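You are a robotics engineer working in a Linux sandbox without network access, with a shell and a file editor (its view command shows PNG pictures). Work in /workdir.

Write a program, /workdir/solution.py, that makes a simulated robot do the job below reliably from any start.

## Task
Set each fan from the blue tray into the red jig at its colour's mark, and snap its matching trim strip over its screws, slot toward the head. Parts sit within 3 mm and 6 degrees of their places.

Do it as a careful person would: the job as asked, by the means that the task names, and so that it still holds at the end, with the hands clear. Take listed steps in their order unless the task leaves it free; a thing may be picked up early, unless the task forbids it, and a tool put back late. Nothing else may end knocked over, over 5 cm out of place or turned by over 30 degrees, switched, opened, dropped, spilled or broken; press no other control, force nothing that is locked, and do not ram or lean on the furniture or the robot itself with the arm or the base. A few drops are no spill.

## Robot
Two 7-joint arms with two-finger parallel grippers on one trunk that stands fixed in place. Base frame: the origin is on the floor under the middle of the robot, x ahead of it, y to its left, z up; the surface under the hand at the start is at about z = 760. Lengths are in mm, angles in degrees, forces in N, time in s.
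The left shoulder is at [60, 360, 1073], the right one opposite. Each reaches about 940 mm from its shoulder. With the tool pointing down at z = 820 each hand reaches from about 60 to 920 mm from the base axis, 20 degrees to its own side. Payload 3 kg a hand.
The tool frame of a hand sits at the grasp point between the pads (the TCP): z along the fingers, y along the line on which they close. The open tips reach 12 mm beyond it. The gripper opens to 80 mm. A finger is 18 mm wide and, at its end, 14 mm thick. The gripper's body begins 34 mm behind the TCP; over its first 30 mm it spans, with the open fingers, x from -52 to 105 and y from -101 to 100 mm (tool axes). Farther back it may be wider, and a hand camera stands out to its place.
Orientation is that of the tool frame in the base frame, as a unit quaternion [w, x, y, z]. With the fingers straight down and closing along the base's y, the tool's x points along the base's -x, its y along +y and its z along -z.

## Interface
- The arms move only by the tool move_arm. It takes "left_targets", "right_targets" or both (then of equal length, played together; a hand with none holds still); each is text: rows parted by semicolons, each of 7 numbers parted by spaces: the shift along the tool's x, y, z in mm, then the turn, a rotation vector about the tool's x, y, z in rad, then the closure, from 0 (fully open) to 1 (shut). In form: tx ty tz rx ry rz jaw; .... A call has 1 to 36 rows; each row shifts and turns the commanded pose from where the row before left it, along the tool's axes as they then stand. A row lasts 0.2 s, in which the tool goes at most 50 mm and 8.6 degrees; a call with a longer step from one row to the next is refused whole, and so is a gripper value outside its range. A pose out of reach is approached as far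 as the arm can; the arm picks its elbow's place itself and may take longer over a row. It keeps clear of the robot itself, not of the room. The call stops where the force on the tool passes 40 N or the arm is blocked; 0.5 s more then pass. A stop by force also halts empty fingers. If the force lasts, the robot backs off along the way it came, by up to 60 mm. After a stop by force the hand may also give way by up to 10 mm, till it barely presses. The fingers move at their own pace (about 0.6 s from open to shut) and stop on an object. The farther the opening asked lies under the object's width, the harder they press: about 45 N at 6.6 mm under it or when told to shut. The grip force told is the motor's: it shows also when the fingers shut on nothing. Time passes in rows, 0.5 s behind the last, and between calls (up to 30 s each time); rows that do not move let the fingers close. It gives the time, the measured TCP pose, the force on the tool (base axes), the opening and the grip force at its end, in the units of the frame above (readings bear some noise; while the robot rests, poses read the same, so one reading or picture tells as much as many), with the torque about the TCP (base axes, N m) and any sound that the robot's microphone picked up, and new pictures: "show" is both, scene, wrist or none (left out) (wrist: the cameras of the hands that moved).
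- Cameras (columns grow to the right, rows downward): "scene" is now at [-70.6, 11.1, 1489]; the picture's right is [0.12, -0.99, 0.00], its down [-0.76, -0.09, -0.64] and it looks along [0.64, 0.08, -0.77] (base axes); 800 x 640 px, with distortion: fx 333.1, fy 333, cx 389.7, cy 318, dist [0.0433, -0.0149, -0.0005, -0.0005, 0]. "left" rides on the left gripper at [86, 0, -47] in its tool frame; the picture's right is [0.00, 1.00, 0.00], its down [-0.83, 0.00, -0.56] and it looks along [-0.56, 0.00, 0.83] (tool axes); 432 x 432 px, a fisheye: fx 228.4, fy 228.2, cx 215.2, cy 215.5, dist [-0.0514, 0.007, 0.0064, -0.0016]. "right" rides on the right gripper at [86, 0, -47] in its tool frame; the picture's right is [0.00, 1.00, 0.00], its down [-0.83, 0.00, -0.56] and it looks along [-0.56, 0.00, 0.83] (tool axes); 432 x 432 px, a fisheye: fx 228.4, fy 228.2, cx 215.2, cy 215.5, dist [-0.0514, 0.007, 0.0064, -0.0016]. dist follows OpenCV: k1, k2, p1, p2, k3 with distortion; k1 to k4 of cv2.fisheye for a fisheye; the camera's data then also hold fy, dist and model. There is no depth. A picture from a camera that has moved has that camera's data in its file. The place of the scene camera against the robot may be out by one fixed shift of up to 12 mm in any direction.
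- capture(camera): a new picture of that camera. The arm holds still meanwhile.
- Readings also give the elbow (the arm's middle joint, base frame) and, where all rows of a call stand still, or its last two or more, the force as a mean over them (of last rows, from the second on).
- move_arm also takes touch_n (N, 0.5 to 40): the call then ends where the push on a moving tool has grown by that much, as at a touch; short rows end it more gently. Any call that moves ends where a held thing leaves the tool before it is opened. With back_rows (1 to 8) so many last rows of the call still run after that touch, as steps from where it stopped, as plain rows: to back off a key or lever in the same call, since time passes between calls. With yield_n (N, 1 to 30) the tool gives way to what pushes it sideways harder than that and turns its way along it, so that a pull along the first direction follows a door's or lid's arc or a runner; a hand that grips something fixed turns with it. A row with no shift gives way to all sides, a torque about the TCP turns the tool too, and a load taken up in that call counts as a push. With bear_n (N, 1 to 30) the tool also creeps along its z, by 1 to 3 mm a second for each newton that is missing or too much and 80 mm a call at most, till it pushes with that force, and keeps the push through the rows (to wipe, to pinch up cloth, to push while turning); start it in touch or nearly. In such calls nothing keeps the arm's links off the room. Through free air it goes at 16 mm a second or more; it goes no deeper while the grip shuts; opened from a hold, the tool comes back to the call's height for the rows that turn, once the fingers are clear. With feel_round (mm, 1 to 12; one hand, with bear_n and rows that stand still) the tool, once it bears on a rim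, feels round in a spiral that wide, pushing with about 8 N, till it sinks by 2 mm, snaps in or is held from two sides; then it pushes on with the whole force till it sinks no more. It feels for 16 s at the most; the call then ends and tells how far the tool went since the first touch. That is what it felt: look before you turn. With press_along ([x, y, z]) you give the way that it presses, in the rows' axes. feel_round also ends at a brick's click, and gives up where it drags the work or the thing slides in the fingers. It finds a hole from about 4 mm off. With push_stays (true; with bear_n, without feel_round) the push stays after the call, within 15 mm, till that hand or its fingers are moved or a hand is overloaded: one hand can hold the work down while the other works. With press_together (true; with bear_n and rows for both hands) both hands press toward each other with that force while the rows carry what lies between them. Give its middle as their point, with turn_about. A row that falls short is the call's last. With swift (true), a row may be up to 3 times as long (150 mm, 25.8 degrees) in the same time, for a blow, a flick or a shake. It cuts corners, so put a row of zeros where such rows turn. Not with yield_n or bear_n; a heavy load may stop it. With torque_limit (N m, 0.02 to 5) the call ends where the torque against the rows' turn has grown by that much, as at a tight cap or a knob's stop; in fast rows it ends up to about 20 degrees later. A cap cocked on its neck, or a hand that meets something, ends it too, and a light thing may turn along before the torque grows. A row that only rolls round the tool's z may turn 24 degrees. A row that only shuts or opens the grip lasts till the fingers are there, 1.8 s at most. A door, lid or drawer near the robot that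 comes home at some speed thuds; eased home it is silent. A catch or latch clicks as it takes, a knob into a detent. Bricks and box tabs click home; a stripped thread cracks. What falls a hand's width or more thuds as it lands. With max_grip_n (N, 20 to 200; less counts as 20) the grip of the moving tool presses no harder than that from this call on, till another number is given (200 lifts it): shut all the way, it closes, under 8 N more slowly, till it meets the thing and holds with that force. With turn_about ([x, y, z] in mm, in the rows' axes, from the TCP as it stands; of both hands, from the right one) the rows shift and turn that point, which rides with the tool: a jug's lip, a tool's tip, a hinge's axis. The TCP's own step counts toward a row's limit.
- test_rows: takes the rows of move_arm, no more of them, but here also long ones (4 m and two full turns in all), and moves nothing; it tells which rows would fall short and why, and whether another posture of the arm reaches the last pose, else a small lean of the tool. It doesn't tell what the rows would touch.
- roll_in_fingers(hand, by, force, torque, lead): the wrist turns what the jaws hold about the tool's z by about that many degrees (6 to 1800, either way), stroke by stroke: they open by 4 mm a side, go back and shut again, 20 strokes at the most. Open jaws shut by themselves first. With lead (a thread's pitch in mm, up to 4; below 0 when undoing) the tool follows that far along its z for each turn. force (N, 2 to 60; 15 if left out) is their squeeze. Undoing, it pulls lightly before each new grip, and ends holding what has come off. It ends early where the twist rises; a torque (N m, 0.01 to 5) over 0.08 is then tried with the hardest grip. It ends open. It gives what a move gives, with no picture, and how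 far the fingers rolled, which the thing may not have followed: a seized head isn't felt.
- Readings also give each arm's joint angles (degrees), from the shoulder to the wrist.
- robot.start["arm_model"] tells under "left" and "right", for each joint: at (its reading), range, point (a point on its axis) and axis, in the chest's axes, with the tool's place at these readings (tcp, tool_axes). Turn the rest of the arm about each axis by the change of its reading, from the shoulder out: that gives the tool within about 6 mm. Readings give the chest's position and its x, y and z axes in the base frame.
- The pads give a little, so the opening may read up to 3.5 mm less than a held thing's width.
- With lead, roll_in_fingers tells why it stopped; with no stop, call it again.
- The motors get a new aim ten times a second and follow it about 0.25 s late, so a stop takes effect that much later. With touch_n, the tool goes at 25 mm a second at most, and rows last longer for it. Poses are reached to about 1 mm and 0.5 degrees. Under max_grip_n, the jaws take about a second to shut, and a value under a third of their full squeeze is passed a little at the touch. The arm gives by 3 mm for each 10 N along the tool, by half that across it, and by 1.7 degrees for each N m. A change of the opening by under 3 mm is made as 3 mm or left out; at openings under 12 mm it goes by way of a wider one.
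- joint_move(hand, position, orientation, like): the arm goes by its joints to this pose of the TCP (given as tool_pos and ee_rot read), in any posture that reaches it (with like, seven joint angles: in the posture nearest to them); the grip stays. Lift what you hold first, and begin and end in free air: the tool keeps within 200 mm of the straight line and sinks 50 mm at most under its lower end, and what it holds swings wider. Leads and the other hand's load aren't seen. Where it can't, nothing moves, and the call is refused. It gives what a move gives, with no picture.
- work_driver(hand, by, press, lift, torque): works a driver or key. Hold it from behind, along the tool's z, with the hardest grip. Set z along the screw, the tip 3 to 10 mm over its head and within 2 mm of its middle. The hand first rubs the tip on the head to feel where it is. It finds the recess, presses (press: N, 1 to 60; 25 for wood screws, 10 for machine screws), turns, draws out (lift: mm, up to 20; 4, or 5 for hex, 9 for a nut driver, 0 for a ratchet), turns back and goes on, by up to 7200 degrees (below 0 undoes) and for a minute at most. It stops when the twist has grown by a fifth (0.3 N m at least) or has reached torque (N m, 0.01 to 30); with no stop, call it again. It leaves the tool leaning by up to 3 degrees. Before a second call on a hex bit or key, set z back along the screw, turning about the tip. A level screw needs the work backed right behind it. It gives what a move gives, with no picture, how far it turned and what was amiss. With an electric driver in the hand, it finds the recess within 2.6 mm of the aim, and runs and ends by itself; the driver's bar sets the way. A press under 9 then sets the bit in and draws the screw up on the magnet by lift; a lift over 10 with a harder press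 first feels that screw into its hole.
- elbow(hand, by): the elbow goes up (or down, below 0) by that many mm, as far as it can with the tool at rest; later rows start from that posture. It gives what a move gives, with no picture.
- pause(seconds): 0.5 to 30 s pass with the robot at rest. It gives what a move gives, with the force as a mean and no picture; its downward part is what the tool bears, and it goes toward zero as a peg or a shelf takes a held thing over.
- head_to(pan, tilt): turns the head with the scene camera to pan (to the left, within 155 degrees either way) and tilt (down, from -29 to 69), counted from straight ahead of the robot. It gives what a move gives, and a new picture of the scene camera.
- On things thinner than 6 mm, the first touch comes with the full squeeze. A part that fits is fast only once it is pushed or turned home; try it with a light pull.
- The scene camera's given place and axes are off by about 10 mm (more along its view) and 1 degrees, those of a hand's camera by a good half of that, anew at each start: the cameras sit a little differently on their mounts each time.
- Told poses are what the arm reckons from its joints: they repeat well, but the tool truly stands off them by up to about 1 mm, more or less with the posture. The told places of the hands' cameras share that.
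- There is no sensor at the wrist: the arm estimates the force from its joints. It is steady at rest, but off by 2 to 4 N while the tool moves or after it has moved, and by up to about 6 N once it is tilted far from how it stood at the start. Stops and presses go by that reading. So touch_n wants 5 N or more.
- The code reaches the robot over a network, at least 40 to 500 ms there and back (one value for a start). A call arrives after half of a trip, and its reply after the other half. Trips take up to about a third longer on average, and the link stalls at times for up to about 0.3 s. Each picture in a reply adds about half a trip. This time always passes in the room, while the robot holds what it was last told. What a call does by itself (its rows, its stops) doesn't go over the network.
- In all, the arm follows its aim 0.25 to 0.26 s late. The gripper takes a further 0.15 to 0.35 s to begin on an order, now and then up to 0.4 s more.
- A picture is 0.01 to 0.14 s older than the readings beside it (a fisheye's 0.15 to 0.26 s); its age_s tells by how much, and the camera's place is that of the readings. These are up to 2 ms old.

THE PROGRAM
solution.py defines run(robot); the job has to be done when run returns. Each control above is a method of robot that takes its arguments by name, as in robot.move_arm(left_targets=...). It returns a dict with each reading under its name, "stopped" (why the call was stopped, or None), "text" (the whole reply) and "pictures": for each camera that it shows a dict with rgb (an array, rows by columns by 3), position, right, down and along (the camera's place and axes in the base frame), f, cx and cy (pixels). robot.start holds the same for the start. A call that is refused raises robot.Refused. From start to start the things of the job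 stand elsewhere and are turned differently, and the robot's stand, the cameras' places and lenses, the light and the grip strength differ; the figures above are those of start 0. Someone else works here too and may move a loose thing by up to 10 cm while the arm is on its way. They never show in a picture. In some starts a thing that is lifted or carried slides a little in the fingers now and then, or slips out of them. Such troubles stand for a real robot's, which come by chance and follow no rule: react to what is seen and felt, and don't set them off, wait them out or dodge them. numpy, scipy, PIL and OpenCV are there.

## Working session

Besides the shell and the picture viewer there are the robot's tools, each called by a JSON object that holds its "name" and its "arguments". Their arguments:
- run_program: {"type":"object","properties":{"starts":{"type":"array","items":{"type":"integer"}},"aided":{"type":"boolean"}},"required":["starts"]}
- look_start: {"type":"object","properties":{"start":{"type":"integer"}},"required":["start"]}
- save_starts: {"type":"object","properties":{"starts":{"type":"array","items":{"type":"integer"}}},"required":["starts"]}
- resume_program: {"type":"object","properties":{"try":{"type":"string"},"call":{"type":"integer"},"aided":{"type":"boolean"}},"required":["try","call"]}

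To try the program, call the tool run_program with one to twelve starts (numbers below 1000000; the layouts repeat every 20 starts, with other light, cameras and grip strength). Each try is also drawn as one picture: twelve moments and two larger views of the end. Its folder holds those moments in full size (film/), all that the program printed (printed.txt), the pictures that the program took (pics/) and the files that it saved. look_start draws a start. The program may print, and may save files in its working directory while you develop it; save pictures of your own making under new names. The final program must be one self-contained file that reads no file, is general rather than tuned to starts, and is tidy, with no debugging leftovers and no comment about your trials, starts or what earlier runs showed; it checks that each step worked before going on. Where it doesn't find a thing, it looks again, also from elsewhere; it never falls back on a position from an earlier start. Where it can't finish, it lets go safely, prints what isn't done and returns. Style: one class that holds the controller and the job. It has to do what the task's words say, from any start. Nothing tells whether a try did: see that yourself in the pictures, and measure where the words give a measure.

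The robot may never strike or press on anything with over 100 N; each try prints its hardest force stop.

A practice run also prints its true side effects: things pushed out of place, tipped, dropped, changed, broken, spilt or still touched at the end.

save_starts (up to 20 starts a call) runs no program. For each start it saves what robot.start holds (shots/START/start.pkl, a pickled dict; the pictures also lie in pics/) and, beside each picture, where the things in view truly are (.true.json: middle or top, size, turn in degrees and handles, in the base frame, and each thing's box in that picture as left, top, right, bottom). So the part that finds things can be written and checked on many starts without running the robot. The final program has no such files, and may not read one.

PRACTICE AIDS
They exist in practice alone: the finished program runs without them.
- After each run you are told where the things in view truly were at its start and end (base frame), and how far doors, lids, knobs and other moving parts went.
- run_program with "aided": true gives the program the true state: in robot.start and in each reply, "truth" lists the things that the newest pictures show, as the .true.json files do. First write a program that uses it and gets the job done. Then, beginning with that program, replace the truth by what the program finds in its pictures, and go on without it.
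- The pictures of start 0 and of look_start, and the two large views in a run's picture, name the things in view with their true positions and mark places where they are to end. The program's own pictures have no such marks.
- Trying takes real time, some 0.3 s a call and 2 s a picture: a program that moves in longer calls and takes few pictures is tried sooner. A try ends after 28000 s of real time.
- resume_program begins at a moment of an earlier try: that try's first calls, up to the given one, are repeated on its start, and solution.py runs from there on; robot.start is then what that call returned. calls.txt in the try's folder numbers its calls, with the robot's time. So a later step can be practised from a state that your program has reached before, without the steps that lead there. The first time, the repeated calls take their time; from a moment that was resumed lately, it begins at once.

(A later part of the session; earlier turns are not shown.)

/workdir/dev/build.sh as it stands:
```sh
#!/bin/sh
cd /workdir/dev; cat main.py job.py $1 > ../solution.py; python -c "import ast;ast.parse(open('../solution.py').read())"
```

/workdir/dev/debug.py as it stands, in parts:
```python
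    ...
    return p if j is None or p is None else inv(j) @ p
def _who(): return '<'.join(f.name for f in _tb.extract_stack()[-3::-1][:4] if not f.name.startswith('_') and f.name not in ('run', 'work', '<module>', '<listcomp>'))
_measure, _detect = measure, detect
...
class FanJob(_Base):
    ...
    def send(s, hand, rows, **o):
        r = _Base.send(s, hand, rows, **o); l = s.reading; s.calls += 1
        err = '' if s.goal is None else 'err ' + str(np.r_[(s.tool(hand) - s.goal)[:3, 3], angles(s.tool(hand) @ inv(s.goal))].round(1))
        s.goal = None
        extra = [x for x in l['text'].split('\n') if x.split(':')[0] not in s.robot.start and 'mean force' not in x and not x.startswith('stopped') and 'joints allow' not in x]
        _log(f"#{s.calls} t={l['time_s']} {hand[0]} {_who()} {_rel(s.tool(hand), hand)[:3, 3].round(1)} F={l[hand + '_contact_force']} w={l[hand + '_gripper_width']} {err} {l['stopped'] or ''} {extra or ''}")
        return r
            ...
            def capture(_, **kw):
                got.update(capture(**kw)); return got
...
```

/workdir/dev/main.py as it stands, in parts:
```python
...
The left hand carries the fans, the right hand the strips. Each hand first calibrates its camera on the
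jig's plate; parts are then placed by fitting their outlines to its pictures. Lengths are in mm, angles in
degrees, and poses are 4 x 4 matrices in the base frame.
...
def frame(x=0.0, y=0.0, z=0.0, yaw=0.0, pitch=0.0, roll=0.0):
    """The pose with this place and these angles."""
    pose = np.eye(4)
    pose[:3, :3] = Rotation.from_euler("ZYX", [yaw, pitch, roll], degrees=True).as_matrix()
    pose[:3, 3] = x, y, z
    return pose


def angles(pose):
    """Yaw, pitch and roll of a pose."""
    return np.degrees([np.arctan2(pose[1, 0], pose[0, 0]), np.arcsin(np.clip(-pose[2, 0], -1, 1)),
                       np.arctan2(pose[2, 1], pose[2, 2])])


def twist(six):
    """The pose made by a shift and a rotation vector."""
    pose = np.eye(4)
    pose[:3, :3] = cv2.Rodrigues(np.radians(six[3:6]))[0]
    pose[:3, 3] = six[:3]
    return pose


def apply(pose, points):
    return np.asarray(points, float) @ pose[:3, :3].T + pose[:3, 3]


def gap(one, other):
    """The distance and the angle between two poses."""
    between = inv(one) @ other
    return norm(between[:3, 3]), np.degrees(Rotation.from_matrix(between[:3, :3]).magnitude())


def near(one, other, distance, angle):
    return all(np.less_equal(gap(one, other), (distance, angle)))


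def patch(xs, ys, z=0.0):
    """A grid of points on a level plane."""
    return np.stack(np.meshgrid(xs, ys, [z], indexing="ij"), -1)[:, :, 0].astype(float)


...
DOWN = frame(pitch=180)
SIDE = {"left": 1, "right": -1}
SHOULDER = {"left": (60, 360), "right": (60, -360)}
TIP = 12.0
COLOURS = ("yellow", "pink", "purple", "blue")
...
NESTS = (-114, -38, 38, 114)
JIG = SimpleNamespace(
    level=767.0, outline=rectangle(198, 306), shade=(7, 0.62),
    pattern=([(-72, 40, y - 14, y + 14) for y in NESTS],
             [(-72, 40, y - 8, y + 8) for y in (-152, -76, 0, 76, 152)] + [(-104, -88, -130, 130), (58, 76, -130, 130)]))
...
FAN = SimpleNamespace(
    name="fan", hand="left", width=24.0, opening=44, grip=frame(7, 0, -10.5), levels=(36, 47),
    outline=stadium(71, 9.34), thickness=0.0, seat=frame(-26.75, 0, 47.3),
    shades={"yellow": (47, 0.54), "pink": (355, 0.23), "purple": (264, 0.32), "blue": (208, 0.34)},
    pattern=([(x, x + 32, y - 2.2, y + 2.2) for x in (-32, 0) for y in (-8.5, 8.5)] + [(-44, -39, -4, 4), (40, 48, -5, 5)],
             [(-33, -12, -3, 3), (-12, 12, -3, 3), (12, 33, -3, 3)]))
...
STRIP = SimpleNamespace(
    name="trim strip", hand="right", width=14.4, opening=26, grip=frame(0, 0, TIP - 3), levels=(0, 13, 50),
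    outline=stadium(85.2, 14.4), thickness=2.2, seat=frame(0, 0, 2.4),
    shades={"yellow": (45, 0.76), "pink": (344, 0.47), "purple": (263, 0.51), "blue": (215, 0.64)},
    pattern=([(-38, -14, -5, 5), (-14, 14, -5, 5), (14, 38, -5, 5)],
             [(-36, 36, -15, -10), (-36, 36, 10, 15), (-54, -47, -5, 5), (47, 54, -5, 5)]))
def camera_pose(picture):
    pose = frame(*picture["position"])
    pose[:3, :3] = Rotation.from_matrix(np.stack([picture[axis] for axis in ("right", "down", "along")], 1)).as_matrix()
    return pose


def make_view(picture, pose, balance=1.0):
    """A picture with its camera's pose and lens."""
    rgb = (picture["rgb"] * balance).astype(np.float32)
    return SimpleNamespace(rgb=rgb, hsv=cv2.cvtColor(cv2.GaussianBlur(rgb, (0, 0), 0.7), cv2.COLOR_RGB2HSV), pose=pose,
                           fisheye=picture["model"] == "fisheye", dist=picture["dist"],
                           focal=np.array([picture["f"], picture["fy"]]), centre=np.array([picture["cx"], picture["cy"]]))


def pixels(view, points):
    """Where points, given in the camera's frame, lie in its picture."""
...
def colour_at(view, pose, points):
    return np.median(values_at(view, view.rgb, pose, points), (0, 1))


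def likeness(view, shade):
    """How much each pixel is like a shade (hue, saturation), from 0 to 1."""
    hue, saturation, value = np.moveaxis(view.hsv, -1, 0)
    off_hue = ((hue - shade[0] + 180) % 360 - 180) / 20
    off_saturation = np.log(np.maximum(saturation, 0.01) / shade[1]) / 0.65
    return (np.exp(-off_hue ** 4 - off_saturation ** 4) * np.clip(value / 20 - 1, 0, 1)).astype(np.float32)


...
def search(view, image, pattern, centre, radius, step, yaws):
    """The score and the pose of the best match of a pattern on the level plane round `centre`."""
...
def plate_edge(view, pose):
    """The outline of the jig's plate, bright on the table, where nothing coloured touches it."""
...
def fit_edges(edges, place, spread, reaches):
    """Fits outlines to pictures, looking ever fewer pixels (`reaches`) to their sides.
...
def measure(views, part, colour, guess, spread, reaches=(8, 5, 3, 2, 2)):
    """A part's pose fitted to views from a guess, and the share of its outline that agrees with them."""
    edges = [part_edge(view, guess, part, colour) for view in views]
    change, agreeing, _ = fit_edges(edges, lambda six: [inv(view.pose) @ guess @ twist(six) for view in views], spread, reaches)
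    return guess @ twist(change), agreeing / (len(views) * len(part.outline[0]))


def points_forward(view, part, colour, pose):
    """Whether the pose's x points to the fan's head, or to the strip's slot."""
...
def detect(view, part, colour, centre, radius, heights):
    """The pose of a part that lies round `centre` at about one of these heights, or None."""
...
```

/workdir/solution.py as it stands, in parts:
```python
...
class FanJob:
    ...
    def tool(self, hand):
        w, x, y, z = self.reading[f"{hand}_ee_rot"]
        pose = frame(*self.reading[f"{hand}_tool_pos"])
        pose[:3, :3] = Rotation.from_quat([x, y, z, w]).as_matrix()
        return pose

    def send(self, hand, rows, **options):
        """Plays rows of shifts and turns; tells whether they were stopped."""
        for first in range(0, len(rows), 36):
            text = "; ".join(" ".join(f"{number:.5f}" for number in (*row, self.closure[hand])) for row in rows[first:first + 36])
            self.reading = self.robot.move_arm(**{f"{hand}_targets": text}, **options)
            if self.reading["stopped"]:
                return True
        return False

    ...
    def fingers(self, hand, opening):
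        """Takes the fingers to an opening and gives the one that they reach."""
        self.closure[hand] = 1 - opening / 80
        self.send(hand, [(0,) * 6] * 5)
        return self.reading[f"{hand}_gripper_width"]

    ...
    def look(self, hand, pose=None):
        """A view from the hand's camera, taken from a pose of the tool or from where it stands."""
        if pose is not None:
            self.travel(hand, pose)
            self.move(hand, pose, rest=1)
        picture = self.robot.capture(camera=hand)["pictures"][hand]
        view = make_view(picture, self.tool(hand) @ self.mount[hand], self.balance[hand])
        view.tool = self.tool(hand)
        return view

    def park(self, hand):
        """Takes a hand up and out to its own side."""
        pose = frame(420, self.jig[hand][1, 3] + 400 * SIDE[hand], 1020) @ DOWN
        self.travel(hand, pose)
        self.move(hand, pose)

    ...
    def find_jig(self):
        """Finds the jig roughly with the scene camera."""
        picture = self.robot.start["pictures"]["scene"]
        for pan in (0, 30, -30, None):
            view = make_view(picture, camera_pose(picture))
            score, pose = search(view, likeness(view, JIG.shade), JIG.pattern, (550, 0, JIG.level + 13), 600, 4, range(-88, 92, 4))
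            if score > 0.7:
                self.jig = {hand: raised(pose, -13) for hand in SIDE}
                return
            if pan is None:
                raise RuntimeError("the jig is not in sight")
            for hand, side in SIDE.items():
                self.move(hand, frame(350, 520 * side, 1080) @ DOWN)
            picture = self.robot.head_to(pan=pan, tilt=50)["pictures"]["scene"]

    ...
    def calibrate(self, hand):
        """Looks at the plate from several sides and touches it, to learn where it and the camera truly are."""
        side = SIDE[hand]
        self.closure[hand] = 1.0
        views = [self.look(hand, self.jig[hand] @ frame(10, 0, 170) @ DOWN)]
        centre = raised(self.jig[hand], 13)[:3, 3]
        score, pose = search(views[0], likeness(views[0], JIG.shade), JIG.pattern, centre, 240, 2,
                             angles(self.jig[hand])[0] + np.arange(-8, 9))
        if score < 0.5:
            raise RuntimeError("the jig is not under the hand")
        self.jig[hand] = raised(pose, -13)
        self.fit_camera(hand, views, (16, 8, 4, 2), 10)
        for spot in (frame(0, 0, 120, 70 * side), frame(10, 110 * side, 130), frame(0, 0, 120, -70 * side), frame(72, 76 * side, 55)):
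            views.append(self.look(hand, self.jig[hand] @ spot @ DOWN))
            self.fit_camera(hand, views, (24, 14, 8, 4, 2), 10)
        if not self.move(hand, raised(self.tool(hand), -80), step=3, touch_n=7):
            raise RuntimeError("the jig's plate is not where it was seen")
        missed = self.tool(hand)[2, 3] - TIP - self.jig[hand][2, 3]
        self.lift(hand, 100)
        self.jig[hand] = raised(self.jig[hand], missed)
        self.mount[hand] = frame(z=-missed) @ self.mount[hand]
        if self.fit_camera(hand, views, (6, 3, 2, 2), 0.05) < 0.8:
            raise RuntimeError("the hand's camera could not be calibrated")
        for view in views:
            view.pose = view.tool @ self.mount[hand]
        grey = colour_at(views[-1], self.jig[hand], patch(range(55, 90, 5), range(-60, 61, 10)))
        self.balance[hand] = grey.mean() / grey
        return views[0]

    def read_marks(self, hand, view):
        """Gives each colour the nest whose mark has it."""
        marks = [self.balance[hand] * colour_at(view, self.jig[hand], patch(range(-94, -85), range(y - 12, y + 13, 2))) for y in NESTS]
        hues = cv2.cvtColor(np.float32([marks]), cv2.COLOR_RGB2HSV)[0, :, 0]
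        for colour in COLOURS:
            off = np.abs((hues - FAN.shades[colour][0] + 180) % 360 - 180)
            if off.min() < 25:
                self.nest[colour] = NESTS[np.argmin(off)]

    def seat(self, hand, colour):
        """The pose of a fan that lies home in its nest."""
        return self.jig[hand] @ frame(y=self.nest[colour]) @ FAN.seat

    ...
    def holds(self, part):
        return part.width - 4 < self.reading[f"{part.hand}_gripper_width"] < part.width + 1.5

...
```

View /workdir/view/sheet.png

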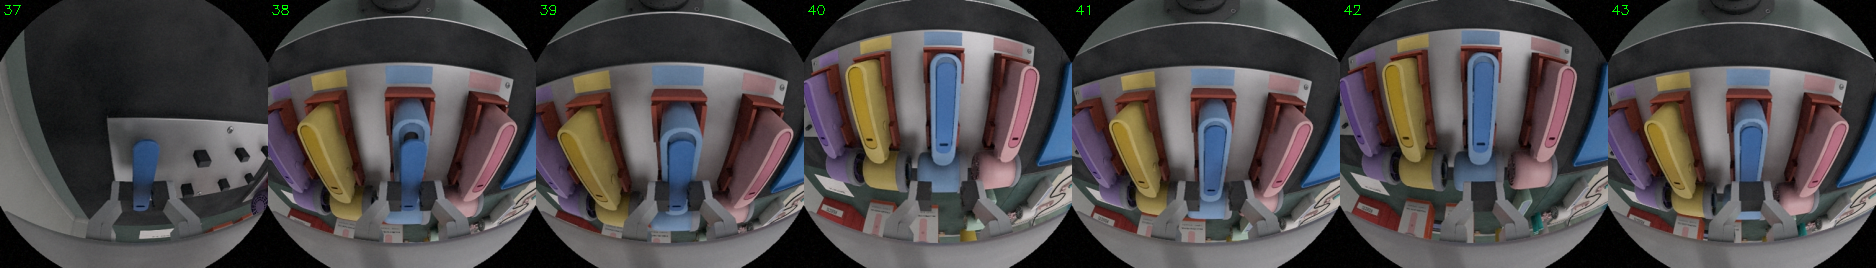

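```bash
cd /workdir/dev; sed -i 's/opening=44, grip=frame(7, 0, -10.5)/opening=38, grip=frame(3, 0, -10.5)/; s/width=14.4, opening=26/width=14.4, opening=22/; s/seat=frame(-26.75, 0, 47.3)/seat=frame(-26.3, 0, 47.3)/' main.py
cat > job.py <<'E'


def squared(pose, pitched=True):
    """The pose without its roll, and without its pitch unless that is wanted."""
    yaw, pitch, _ = angles(pose)
    return frame(*pose[:3, 3], yaw, pitch * pitched)


def raised(pose, by):
    return frame(z=by) @ pose


class FanJob:
    """The controller of the two arms, and the job. A step that fails its check raises RuntimeError."""

    def __init__(self, robot):
        self.robot = robot
        self.reading = robot.start
        self.heard = ""
        self.closure = dict.fromkeys(SIDE, 0.0)
        self.mount = {hand: inv(self.tool(hand)) @ camera_pose(robot.start["pictures"][hand]) for hand in SIDE}
        self.balance = dict.fromkeys(SIDE, 1.0)
        self.jig = {}
        self.nest = {}
        self.last_seen = {}
        self.taken_at = {}
        self.set_fans = set()
        self.snapped = set()

    # Moving and looking

    def tool(self, hand):
        w, x, y, z = self.reading[f"{hand}_ee_rot"]
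        pose = frame(*self.reading[f"{hand}_tool_pos"])
        pose[:3, :3] = Rotation.from_quat([x, y, z, w]).as_matrix()
        return pose

    def send(self, hand, rows, **options):
        """Plays rows of shifts and turns, and tells why they were stopped, if they were."""
        for first in range(0, len(rows), 36):
            text = "; ".join(" ".join(f"{number:.5f}" for number in (*row, self.closure[hand])) for row in rows[first:first + 36])
            self.reading = self.robot.move_arm(**{f"{hand}_targets": text}, **options)
            self.heard += str(self.reading.get("heard") or "")
            if self.reading["stopped"]:
                break
        return self.reading["stopped"]

    def move(self, hand, pose, step=40.0, rest=0, **options):
        """Takes the tool straight toward a pose, and tells why it was stopped, if it was."""
        way = inv(self.tool(hand)) @ pose
        shift, turn = way[:3, 3], Rotation.from_matrix(way[:3, :3]).as_rotvec()
        count = int(max(norm(shift) / step, np.degrees(norm(turn)) / 8)) + 1
        rows = [(*Rotation.from_rotvec(-turn * k / count).apply(shift / count), *(turn / count)) for k in range(count)]
        return self.send(hand, rows + [(0,) * 6] * rest, **options)

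    def go(self, hand, pose, step=35.0):
        """Takes the tool to a pose through free air, passing high over the parts where the way is long."""
        here, height = self.tool(hand), JIG.level + 120
        stations = []
        if norm((here - pose)[:2, 3]) > 50 or gap(here, pose)[1] > 20:
            stations = [raised(end, height - end[2, 3]) for end in (here, pose) if end[2, 3] < height - 10]
        for station in (*stations, pose):
            stopped = self.move(hand, station, step, rest=1)
            if stopped:
                raise RuntimeError(stopped.split(";")[0])

    def lift(self, hand, by):
        self.go(hand, raised(self.tool(hand), by), step=25)

    def fingers(self, hand, opening):
        self.closure[hand] = 1 - opening / 80
        self.send(hand, [(0,) * 6] * 5)

    def look(self, hand, pose=None):
        """A view from the hand's camera, taken from a pose of the tool or from where it stands."""
        if pose is not None:
            self.go(hand, pose)
        picture = self.robot.capture(camera=hand)["pictures"][hand]
        view = make_view(picture, self.tool(hand) @ self.mount[hand], self.balance[hand])
        view.tool = self.tool(hand)
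        return view

    def park(self, hand):
        """Takes a hand up and out to its own side."""
        pose = frame(420, self.jig[hand][1, 3] + 400 * SIDE[hand], 1020) @ DOWN
        if not near(self.tool(hand), pose, 20, 10):
            self.go(hand, pose)

    # The jig

    def find_jig(self):
        """Finds the jig roughly with the scene camera."""
        picture = self.robot.start["pictures"]["scene"]
        for pan in (0, 30, -30, None):
            view = make_view(picture, camera_pose(picture))
            score, pose = search(view, likeness(view, JIG.shade), JIG.pattern, (550, 0, JIG.level + 13), 600, 4, range(-88, 92, 4))
            if score > 0.7:
                self.jig = {hand: raised(pose, -13) for hand in SIDE}
                return
            if pan is None:
                raise RuntimeError("the jig is not in sight")
            for hand, side in SIDE.items():
                self.go(hand, frame(350, 520 * side, 1080) @ DOWN)
            picture = self.robot.head_to(pan=pan, tilt=50)["pictures"]["scene"]

    def fit_camera(self, hand, views, reaches, height_spread):
        """Fits the camera's place on the hand and the plate's pose to views of the plate; gives the share that agrees."""
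        jig, mount = self.jig[hand], self.mount[hand]
        for view in views:
            view.pose = view.tool @ mount
        spread = [8, 8, 12, 0.8, 0.8, 0.8, 12, 12, height_spread, 0.1, 0.1, 2] + [0.25, 0.25, 0.25, 0.05, 0.05, 0.05] * len(views)

        def place(x):
            return [inv(view.pose @ twist(x[12 + 6 * k:]) @ twist(x[:6])) @ jig @ twist(x[6:12]) for k, view in enumerate(views)]

        change, agreeing, seen = fit_edges([plate_edge(view, jig) for view in views], place, spread, reaches)
        self.mount[hand], self.jig[hand] = mount @ twist(change[:6]), jig @ twist(change[6:12])
        return agreeing / max(seen, 1)

    def calibrate(self, hand):
        """Looks at the plate from several sides and touches it, to learn where it and the camera truly are."""
        side = SIDE[hand]
        self.closure[hand] = 1.0
        views = [self.look(hand, self.jig[hand] @ frame(10, 0, 170) @ DOWN)]
        score, pose = search(views[0], likeness(views[0], JIG.shade), JIG.pattern, raised(self.jig[hand], 13)[:3, 3], 260, 2,
                             angles(self.jig[hand])[0] + np.arange(-8, 9))
        if score < 0.5:
            raise RuntimeError("the jig is not under the hand")
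        self.jig[hand] = raised(pose, -13)
        self.fit_camera(hand, views, (16, 8, 4, 2), 10)
        for spot in (frame(0, 0, 120, 70 * side), frame(10, 110 * side, 130), frame(0, 0, 120, -70 * side), frame(72, 76 * side, 55)):
            views.append(self.look(hand, self.jig[hand] @ spot @ DOWN))
            self.fit_camera(hand, views, (24, 14, 8, 4, 2), 10)
        touched = self.move(hand, raised(self.tool(hand), -80), step=3, touch_n=7)
        missed = self.tool(hand)[2, 3] - TIP - self.jig[hand][2, 3]
        self.lift(hand, 100)
        self.jig[hand], self.mount[hand] = raised(self.jig[hand], missed), frame(z=-missed) @ self.mount[hand]
        if not touched or self.fit_camera(hand, views, (6, 3, 2, 2), 0.05) < 0.8:
            raise RuntimeError("the plate is not felt where it is seen")
        for view in views:
            view.pose = view.tool @ self.mount[hand]
        grey = colour_at(views[0], self.jig[hand], patch(range(55, 90, 5), range(-120, 121, 10)))
        self.balance[hand] = grey.mean() / grey
        self.read_marks(hand, views[0])

    def read_marks(self, hand, view):
        """Gives each colour the nest whose mark has it."""
        marks = [colour_at(view, self.jig[hand], patch(range(-94, -85), range(y - 12, y + 13, 2))) for y in NESTS]
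        hues = cv2.cvtColor(np.float32([marks * self.balance[hand]]), cv2.COLOR_RGB2HSV)[0, :, 0]
        for colour in COLOURS:
            off = np.abs((hues - FAN.shades[colour][0] + 180) % 360 - 180)
            if off.min() < 25:
                self.nest.setdefault(colour, NESTS[np.argmin(off)])

    def home(self, hand, colour):
        """The pose of a fan that lies home in its nest."""
        return self.jig[hand] @ frame(y=self.nest[colour]) @ FAN.seat

    def stance(self, hand, colour):
        """How the tool stands to a part: straight down, or leaning where that brings a far nest within reach."""
        distance = norm(self.home(hand, colour)[:2, 3] - SHOULDER[hand])
        return frame(pitch=-np.interp(distance, (740, 800), (0, 11))) @ DOWN

    def views_of(self, hand, colour, pose):
        """Two views of a place on top of a fan, steep and slanting."""
        return [self.look(hand, pose @ frame(x, 0, z) @ self.stance(hand, colour)) for x, z in ((35, 65), (0, 32))]

    # Finding and taking parts

    def heights(self, part):
        return self.jig[part.hand][2, 3] + np.array(part.levels)

    def survey(self, part, colour, start=None):
        """Looks down from one place after another, the nearest to `start` first, until a part is in sight."""
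        hand, jig = part.hand, self.jig[part.hand]
        spots = [apply(jig, (ahead, aside * SIDE[hand], 210)) for ahead in (0, 70, -70) for aside in (320, 160, 480, 0)]
        if start is not None:
            spots.insert(0, np.r_[start[:2, 3], jig[2, 3] + 210])
        for spot in spots:
            view = self.look(hand, frame(*spot) @ DOWN)
            for other in COLOURS:
                if (part.name, other) not in self.last_seen or other == colour:
                    self.last_seen[part.name, other] = detect(view, part, other, spot, 200, self.heights(part))
            if self.last_seen[part.name, colour] is not None:
                return self.last_seen[part.name, colour]
        raise RuntimeError("it is not in sight")

    def approach(self, part, colour, grip):
        """Brings the open fingers close over a part, following it if it has moved, and gives its pose."""
        hand = part.hand
        pose = self.last_seen.get((part.name, colour))
        if pose is None:
            pose = self.survey(part, colour)
        for _ in range(5):
            expected = squared(pose, pitched=False)
            above = self.look(hand, raised(expected @ frame(x=35) @ grip, 70))
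            pose = detect(above, part, colour, pose[:3, 3], 110, [pose[2, 3], *self.heights(part)])
            if pose is None:
                pose = self.survey(part, colour, expected)
            elif near(expected, squared(pose, pitched=False), 20, 12):
                close = self.look(hand, raised(squared(pose) @ grip, part.hover))
                fitted, share = measure([above, close], part, colour, pose, (3, 3, 5, 1, 4, 3))
                if share > 0.75:
                    self.last_seen[part.name, colour] = fitted
                    return fitted
        raise RuntimeError("its place could not be measured")

    def holds(self, part):
        return part.width - 4 < self.reading[f"{part.hand}_gripper_width"] < part.width + 1.5

    def in_hand(self, part, colour, guess):
        """The held part's pose in the tool's frame, as the hand's camera shows it now."""
        view = self.look(part.hand)
        fits = [measure([view], part, colour, view.tool @ guess, (4, 1, 4, 0.5, 5, 2), reaches)
                for reaches in ((4, 3, 2, 2), (14, 10, 6, 4, 3, 2, 2))]
        pose, share = max(fits, key=lambda fit: fit[1])
        if share < 0.5 or not self.holds(part):
            raise RuntimeError("it does not lie in the fingers as it should")
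        return inv(view.tool) @ pose

    def take(self, part, colour):
        """Grips a part. Gives its pose in the tool's frame, and the pose that the camera shows for that."""
        hand = part.hand
        grip = part.grip @ self.stance(hand, colour)
        self.closure[hand] = 1 - part.opening / 80
        pose = self.approach(part, colour, grip)
        goal = squared(pose) @ grip
        self.move(hand, goal, step=5, touch_n=8)
        if not near(self.tool(hand), goal, 2.5, 3):
            raise RuntimeError("something is in the fingers' way")
        self.fingers(hand, 0)
        self.taken_at[hand] = self.tool(hand)
        if not self.holds(part):
            raise RuntimeError("the fingers did not close on it")
        held = inv(self.tool(hand)) @ pose
        shown = self.in_hand(part, colour, held)
        across = inv(held) @ shown
        return held @ frame(y=across[1, 3], yaw=angles(across)[0]), shown

    def bring(self, part, colour, goal):
        """Takes a part and holds it a little over a goal; gives its pose in the tool's frame."""
        hand = part.hand
        held, shown = self.take(part, colour)
        try:
            self.lift(hand, max(JIG.level + 120 - self.tool(hand)[2, 3], 40))
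            for _ in range(3):
                self.go(hand, raised(goal, part.hover) @ inv(held))
                now = self.in_hand(part, colour, shown)
                camera = SimpleNamespace(**self.lens[hand])
                before, after = (pixels(camera, apply(inv(self.mount[hand]) @ pose, part.outline[0])) for pose in (shown, now))
                if np.abs(after - before).max() < 2.5:
                    break
                held, shown = held @ inv(shown) @ now, now
        finally:
            self.last_seen[part.name, colour] = self.tool(hand) @ held
        return held

    def let_go(self, part, colour):
        """Puts a held part back where it was taken, and draws the hand up."""
        hand = part.hand
        if self.closure[hand] == 1 and self.reading[f"{hand}_gripper_width"] > 5:
            self.go(hand, raised(self.taken_at[hand], 30))
            self.move(hand, raised(self.taken_at[hand], -3), step=3, touch_n=7)
            self.fingers(hand, self.reading[f"{hand}_gripper_width"] + 10)
        self.move(hand, raised(self.tool(hand), max(JIG.level + 130 - self.tool(hand)[2, 3], 10)), step=20)

    # The job

    def set_fan(self, colour):
        """Sets a fan into its nest and sees that it lies there."""
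        hand, home = FAN.hand, self.home(FAN.hand, colour)
        held = self.bring(FAN, colour, home)
        for along in (0, 1.5, -1.5, 3, -3):
            goal = home @ frame(x=along) @ inv(held)
            if along:
                self.go(hand, raised(goal, FAN.hover))
            self.move(hand, raised(goal, -3), step=2.5, touch_n=10)
            if self.tool(hand)[2, 3] < goal[2, 3] + 2.5:
                break
        else:
            raise RuntimeError("it does not go into its nest")
        self.fingers(hand, FAN.opening)
        self.last_seen[FAN.name, colour] = home
        self.lift(hand, 45)
        self.fan_in_nest(hand, colour)
        self.set_fans.add(colour)

    def fan_in_nest(self, hand, colour):
        """The measured pose of a fan that lies home in its nest."""
        home = self.home(hand, colour)
        pose, share = measure(self.views_of(hand, colour, home), FAN, colour, home, (2, 2, 2, 0.3, 2, 1))
        if share < 0.6 or not near(pose, home, 2.5, 2):
            raise RuntimeError("the fan does not lie home in its nest")
        return home @ frame(*(inv(home) @ pose)[:2, 3], 0, angles(inv(home) @ pose)[0])

    def strip_in_seat(self, colour, seat):
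        """Whether a strip lies in its seat, the right way round."""
        views = self.views_of(STRIP.hand, colour, seat)
        pose, share = measure(views, STRIP, colour, raised(seat, 1), (3, 2, 2, 0.5, 2, 3))
        self.last_seen[STRIP.name, colour] = pose
        return share > 0.65 and near(pose, raised(seat, 0.8), 1.8, 2.5) and points_forward(views[0], STRIP, colour, pose)

    def press(self, colour, seat):
        """Presses a strip with the shut fingertips; tells whether it snapped."""
        hand = STRIP.hand
        self.fingers(hand, 0)
        for along, force in ((-10, 28), (8, 32), (-28, 32)):
            spot = seat @ frame(along, 0, TIP) @ self.stance(hand, colour)
            self.go(hand, raised(spot, 10))
            self.move(hand, raised(spot, -force / 2), step=1.5, touch_n=force)
            self.lift(hand, 30)
            if "snap" in self.heard:
                return True
        return False

    def fit_strip(self, colour):
        """Lays a strip into its fan's seat and presses it home."""
        hand = STRIP.hand
        if colour not in self.seats:
            self.seats[colour] = self.fan_in_nest(hand, colour) @ STRIP.seat
        seat = self.seats[colour]
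        self.heard = ""
        held = self.bring(STRIP, colour, seat)
        self.move(hand, raised(seat, 2) @ inv(held), step=4, touch_n=8)
        self.fingers(hand, 20)
        self.lift(hand, 20)
        if not self.strip_in_seat(colour, seat):
            raise RuntimeError("it has not dropped into its seat")
        if not self.press(colour, seat):
            raise RuntimeError("it does not snap")
        self.snapped.add(colour)

    def attempt(self, step, part, colour):
        """Tries a step until it has worked, a few times at the most."""
        for _ in range(5):
            try:
                return step(colour)
            except RuntimeError as trouble:
                print(f"The {colour} {part.name}: {trouble}.")
                self.let_go(part, colour)

    def work(self):
        self.find_jig()
        self.park("left")
        self.calibrate("right")
        self.park("right")
        self.calibrate("left")
        for colour in self.nest:
            self.attempt(self.set_fan, FAN, colour)
        self.park("left")
        for colour in self.nest:
            if colour in self.set_fans:
                self.attempt(self.fit_strip, STRIP, colour)
        self.park("right")

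    def run(self):
        try:
            self.work()
        except (RuntimeError, self.robot.Refused) as trouble:
            print(f"Stopped: {trouble}.")
        for colour in COLOURS:
            if colour not in self.snapped:
                print(f"Not done: the {colour} fan", "has no strip snapped on." if colour in self.set_fans else "is not in the jig.")


def run(robot):
    FanJob(robot).run()
E
python - <<'E'
s=open('job.py').read()
s=s.replace("        self.set_fans = set()\n","        self.set_fans = set()\n        self.seats = {}\n")
s=s.replace("""                camera = SimpleNamespace(**self.lens[hand])
                before, after = (pixels(camera, apply(inv(self.mount[hand]) @ pose, part.outline[0])) for pose in (shown, now))
                if np.abs(after - before).max() < 2.5:
""","""                before, after = (apply(inv(self.mount[hand]) @ pose, part.outline[0]) for pose in (shown, now))
                swing = norm(np.cross(before, after), axis=1) / (norm(before, axis=1) * norm(after, axis=1))
                if np.degrees(swing.max()) < 0.6:
""")
open('job.py','w').write(s)
s=open('main.py').read()
s=s.replace("opening=38,","opening=38, hover=28,").replace("opening=22,","opening=22, hover=14,")
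open('main.py','w').write(s)
s=open('debug.py').read()
s=s.replace("f.name not in ('run', 'work',","f.name not in ('run', 'work', 'move', 'go', 'look', 'attempt', 'send',")
s=s.replace("l['stopped'] or ''}","(l['stopped'] or '')[:70]}")
open('debug.py','w').write(s)
E
./build.sh debug.py
```

```text
(no output)
```

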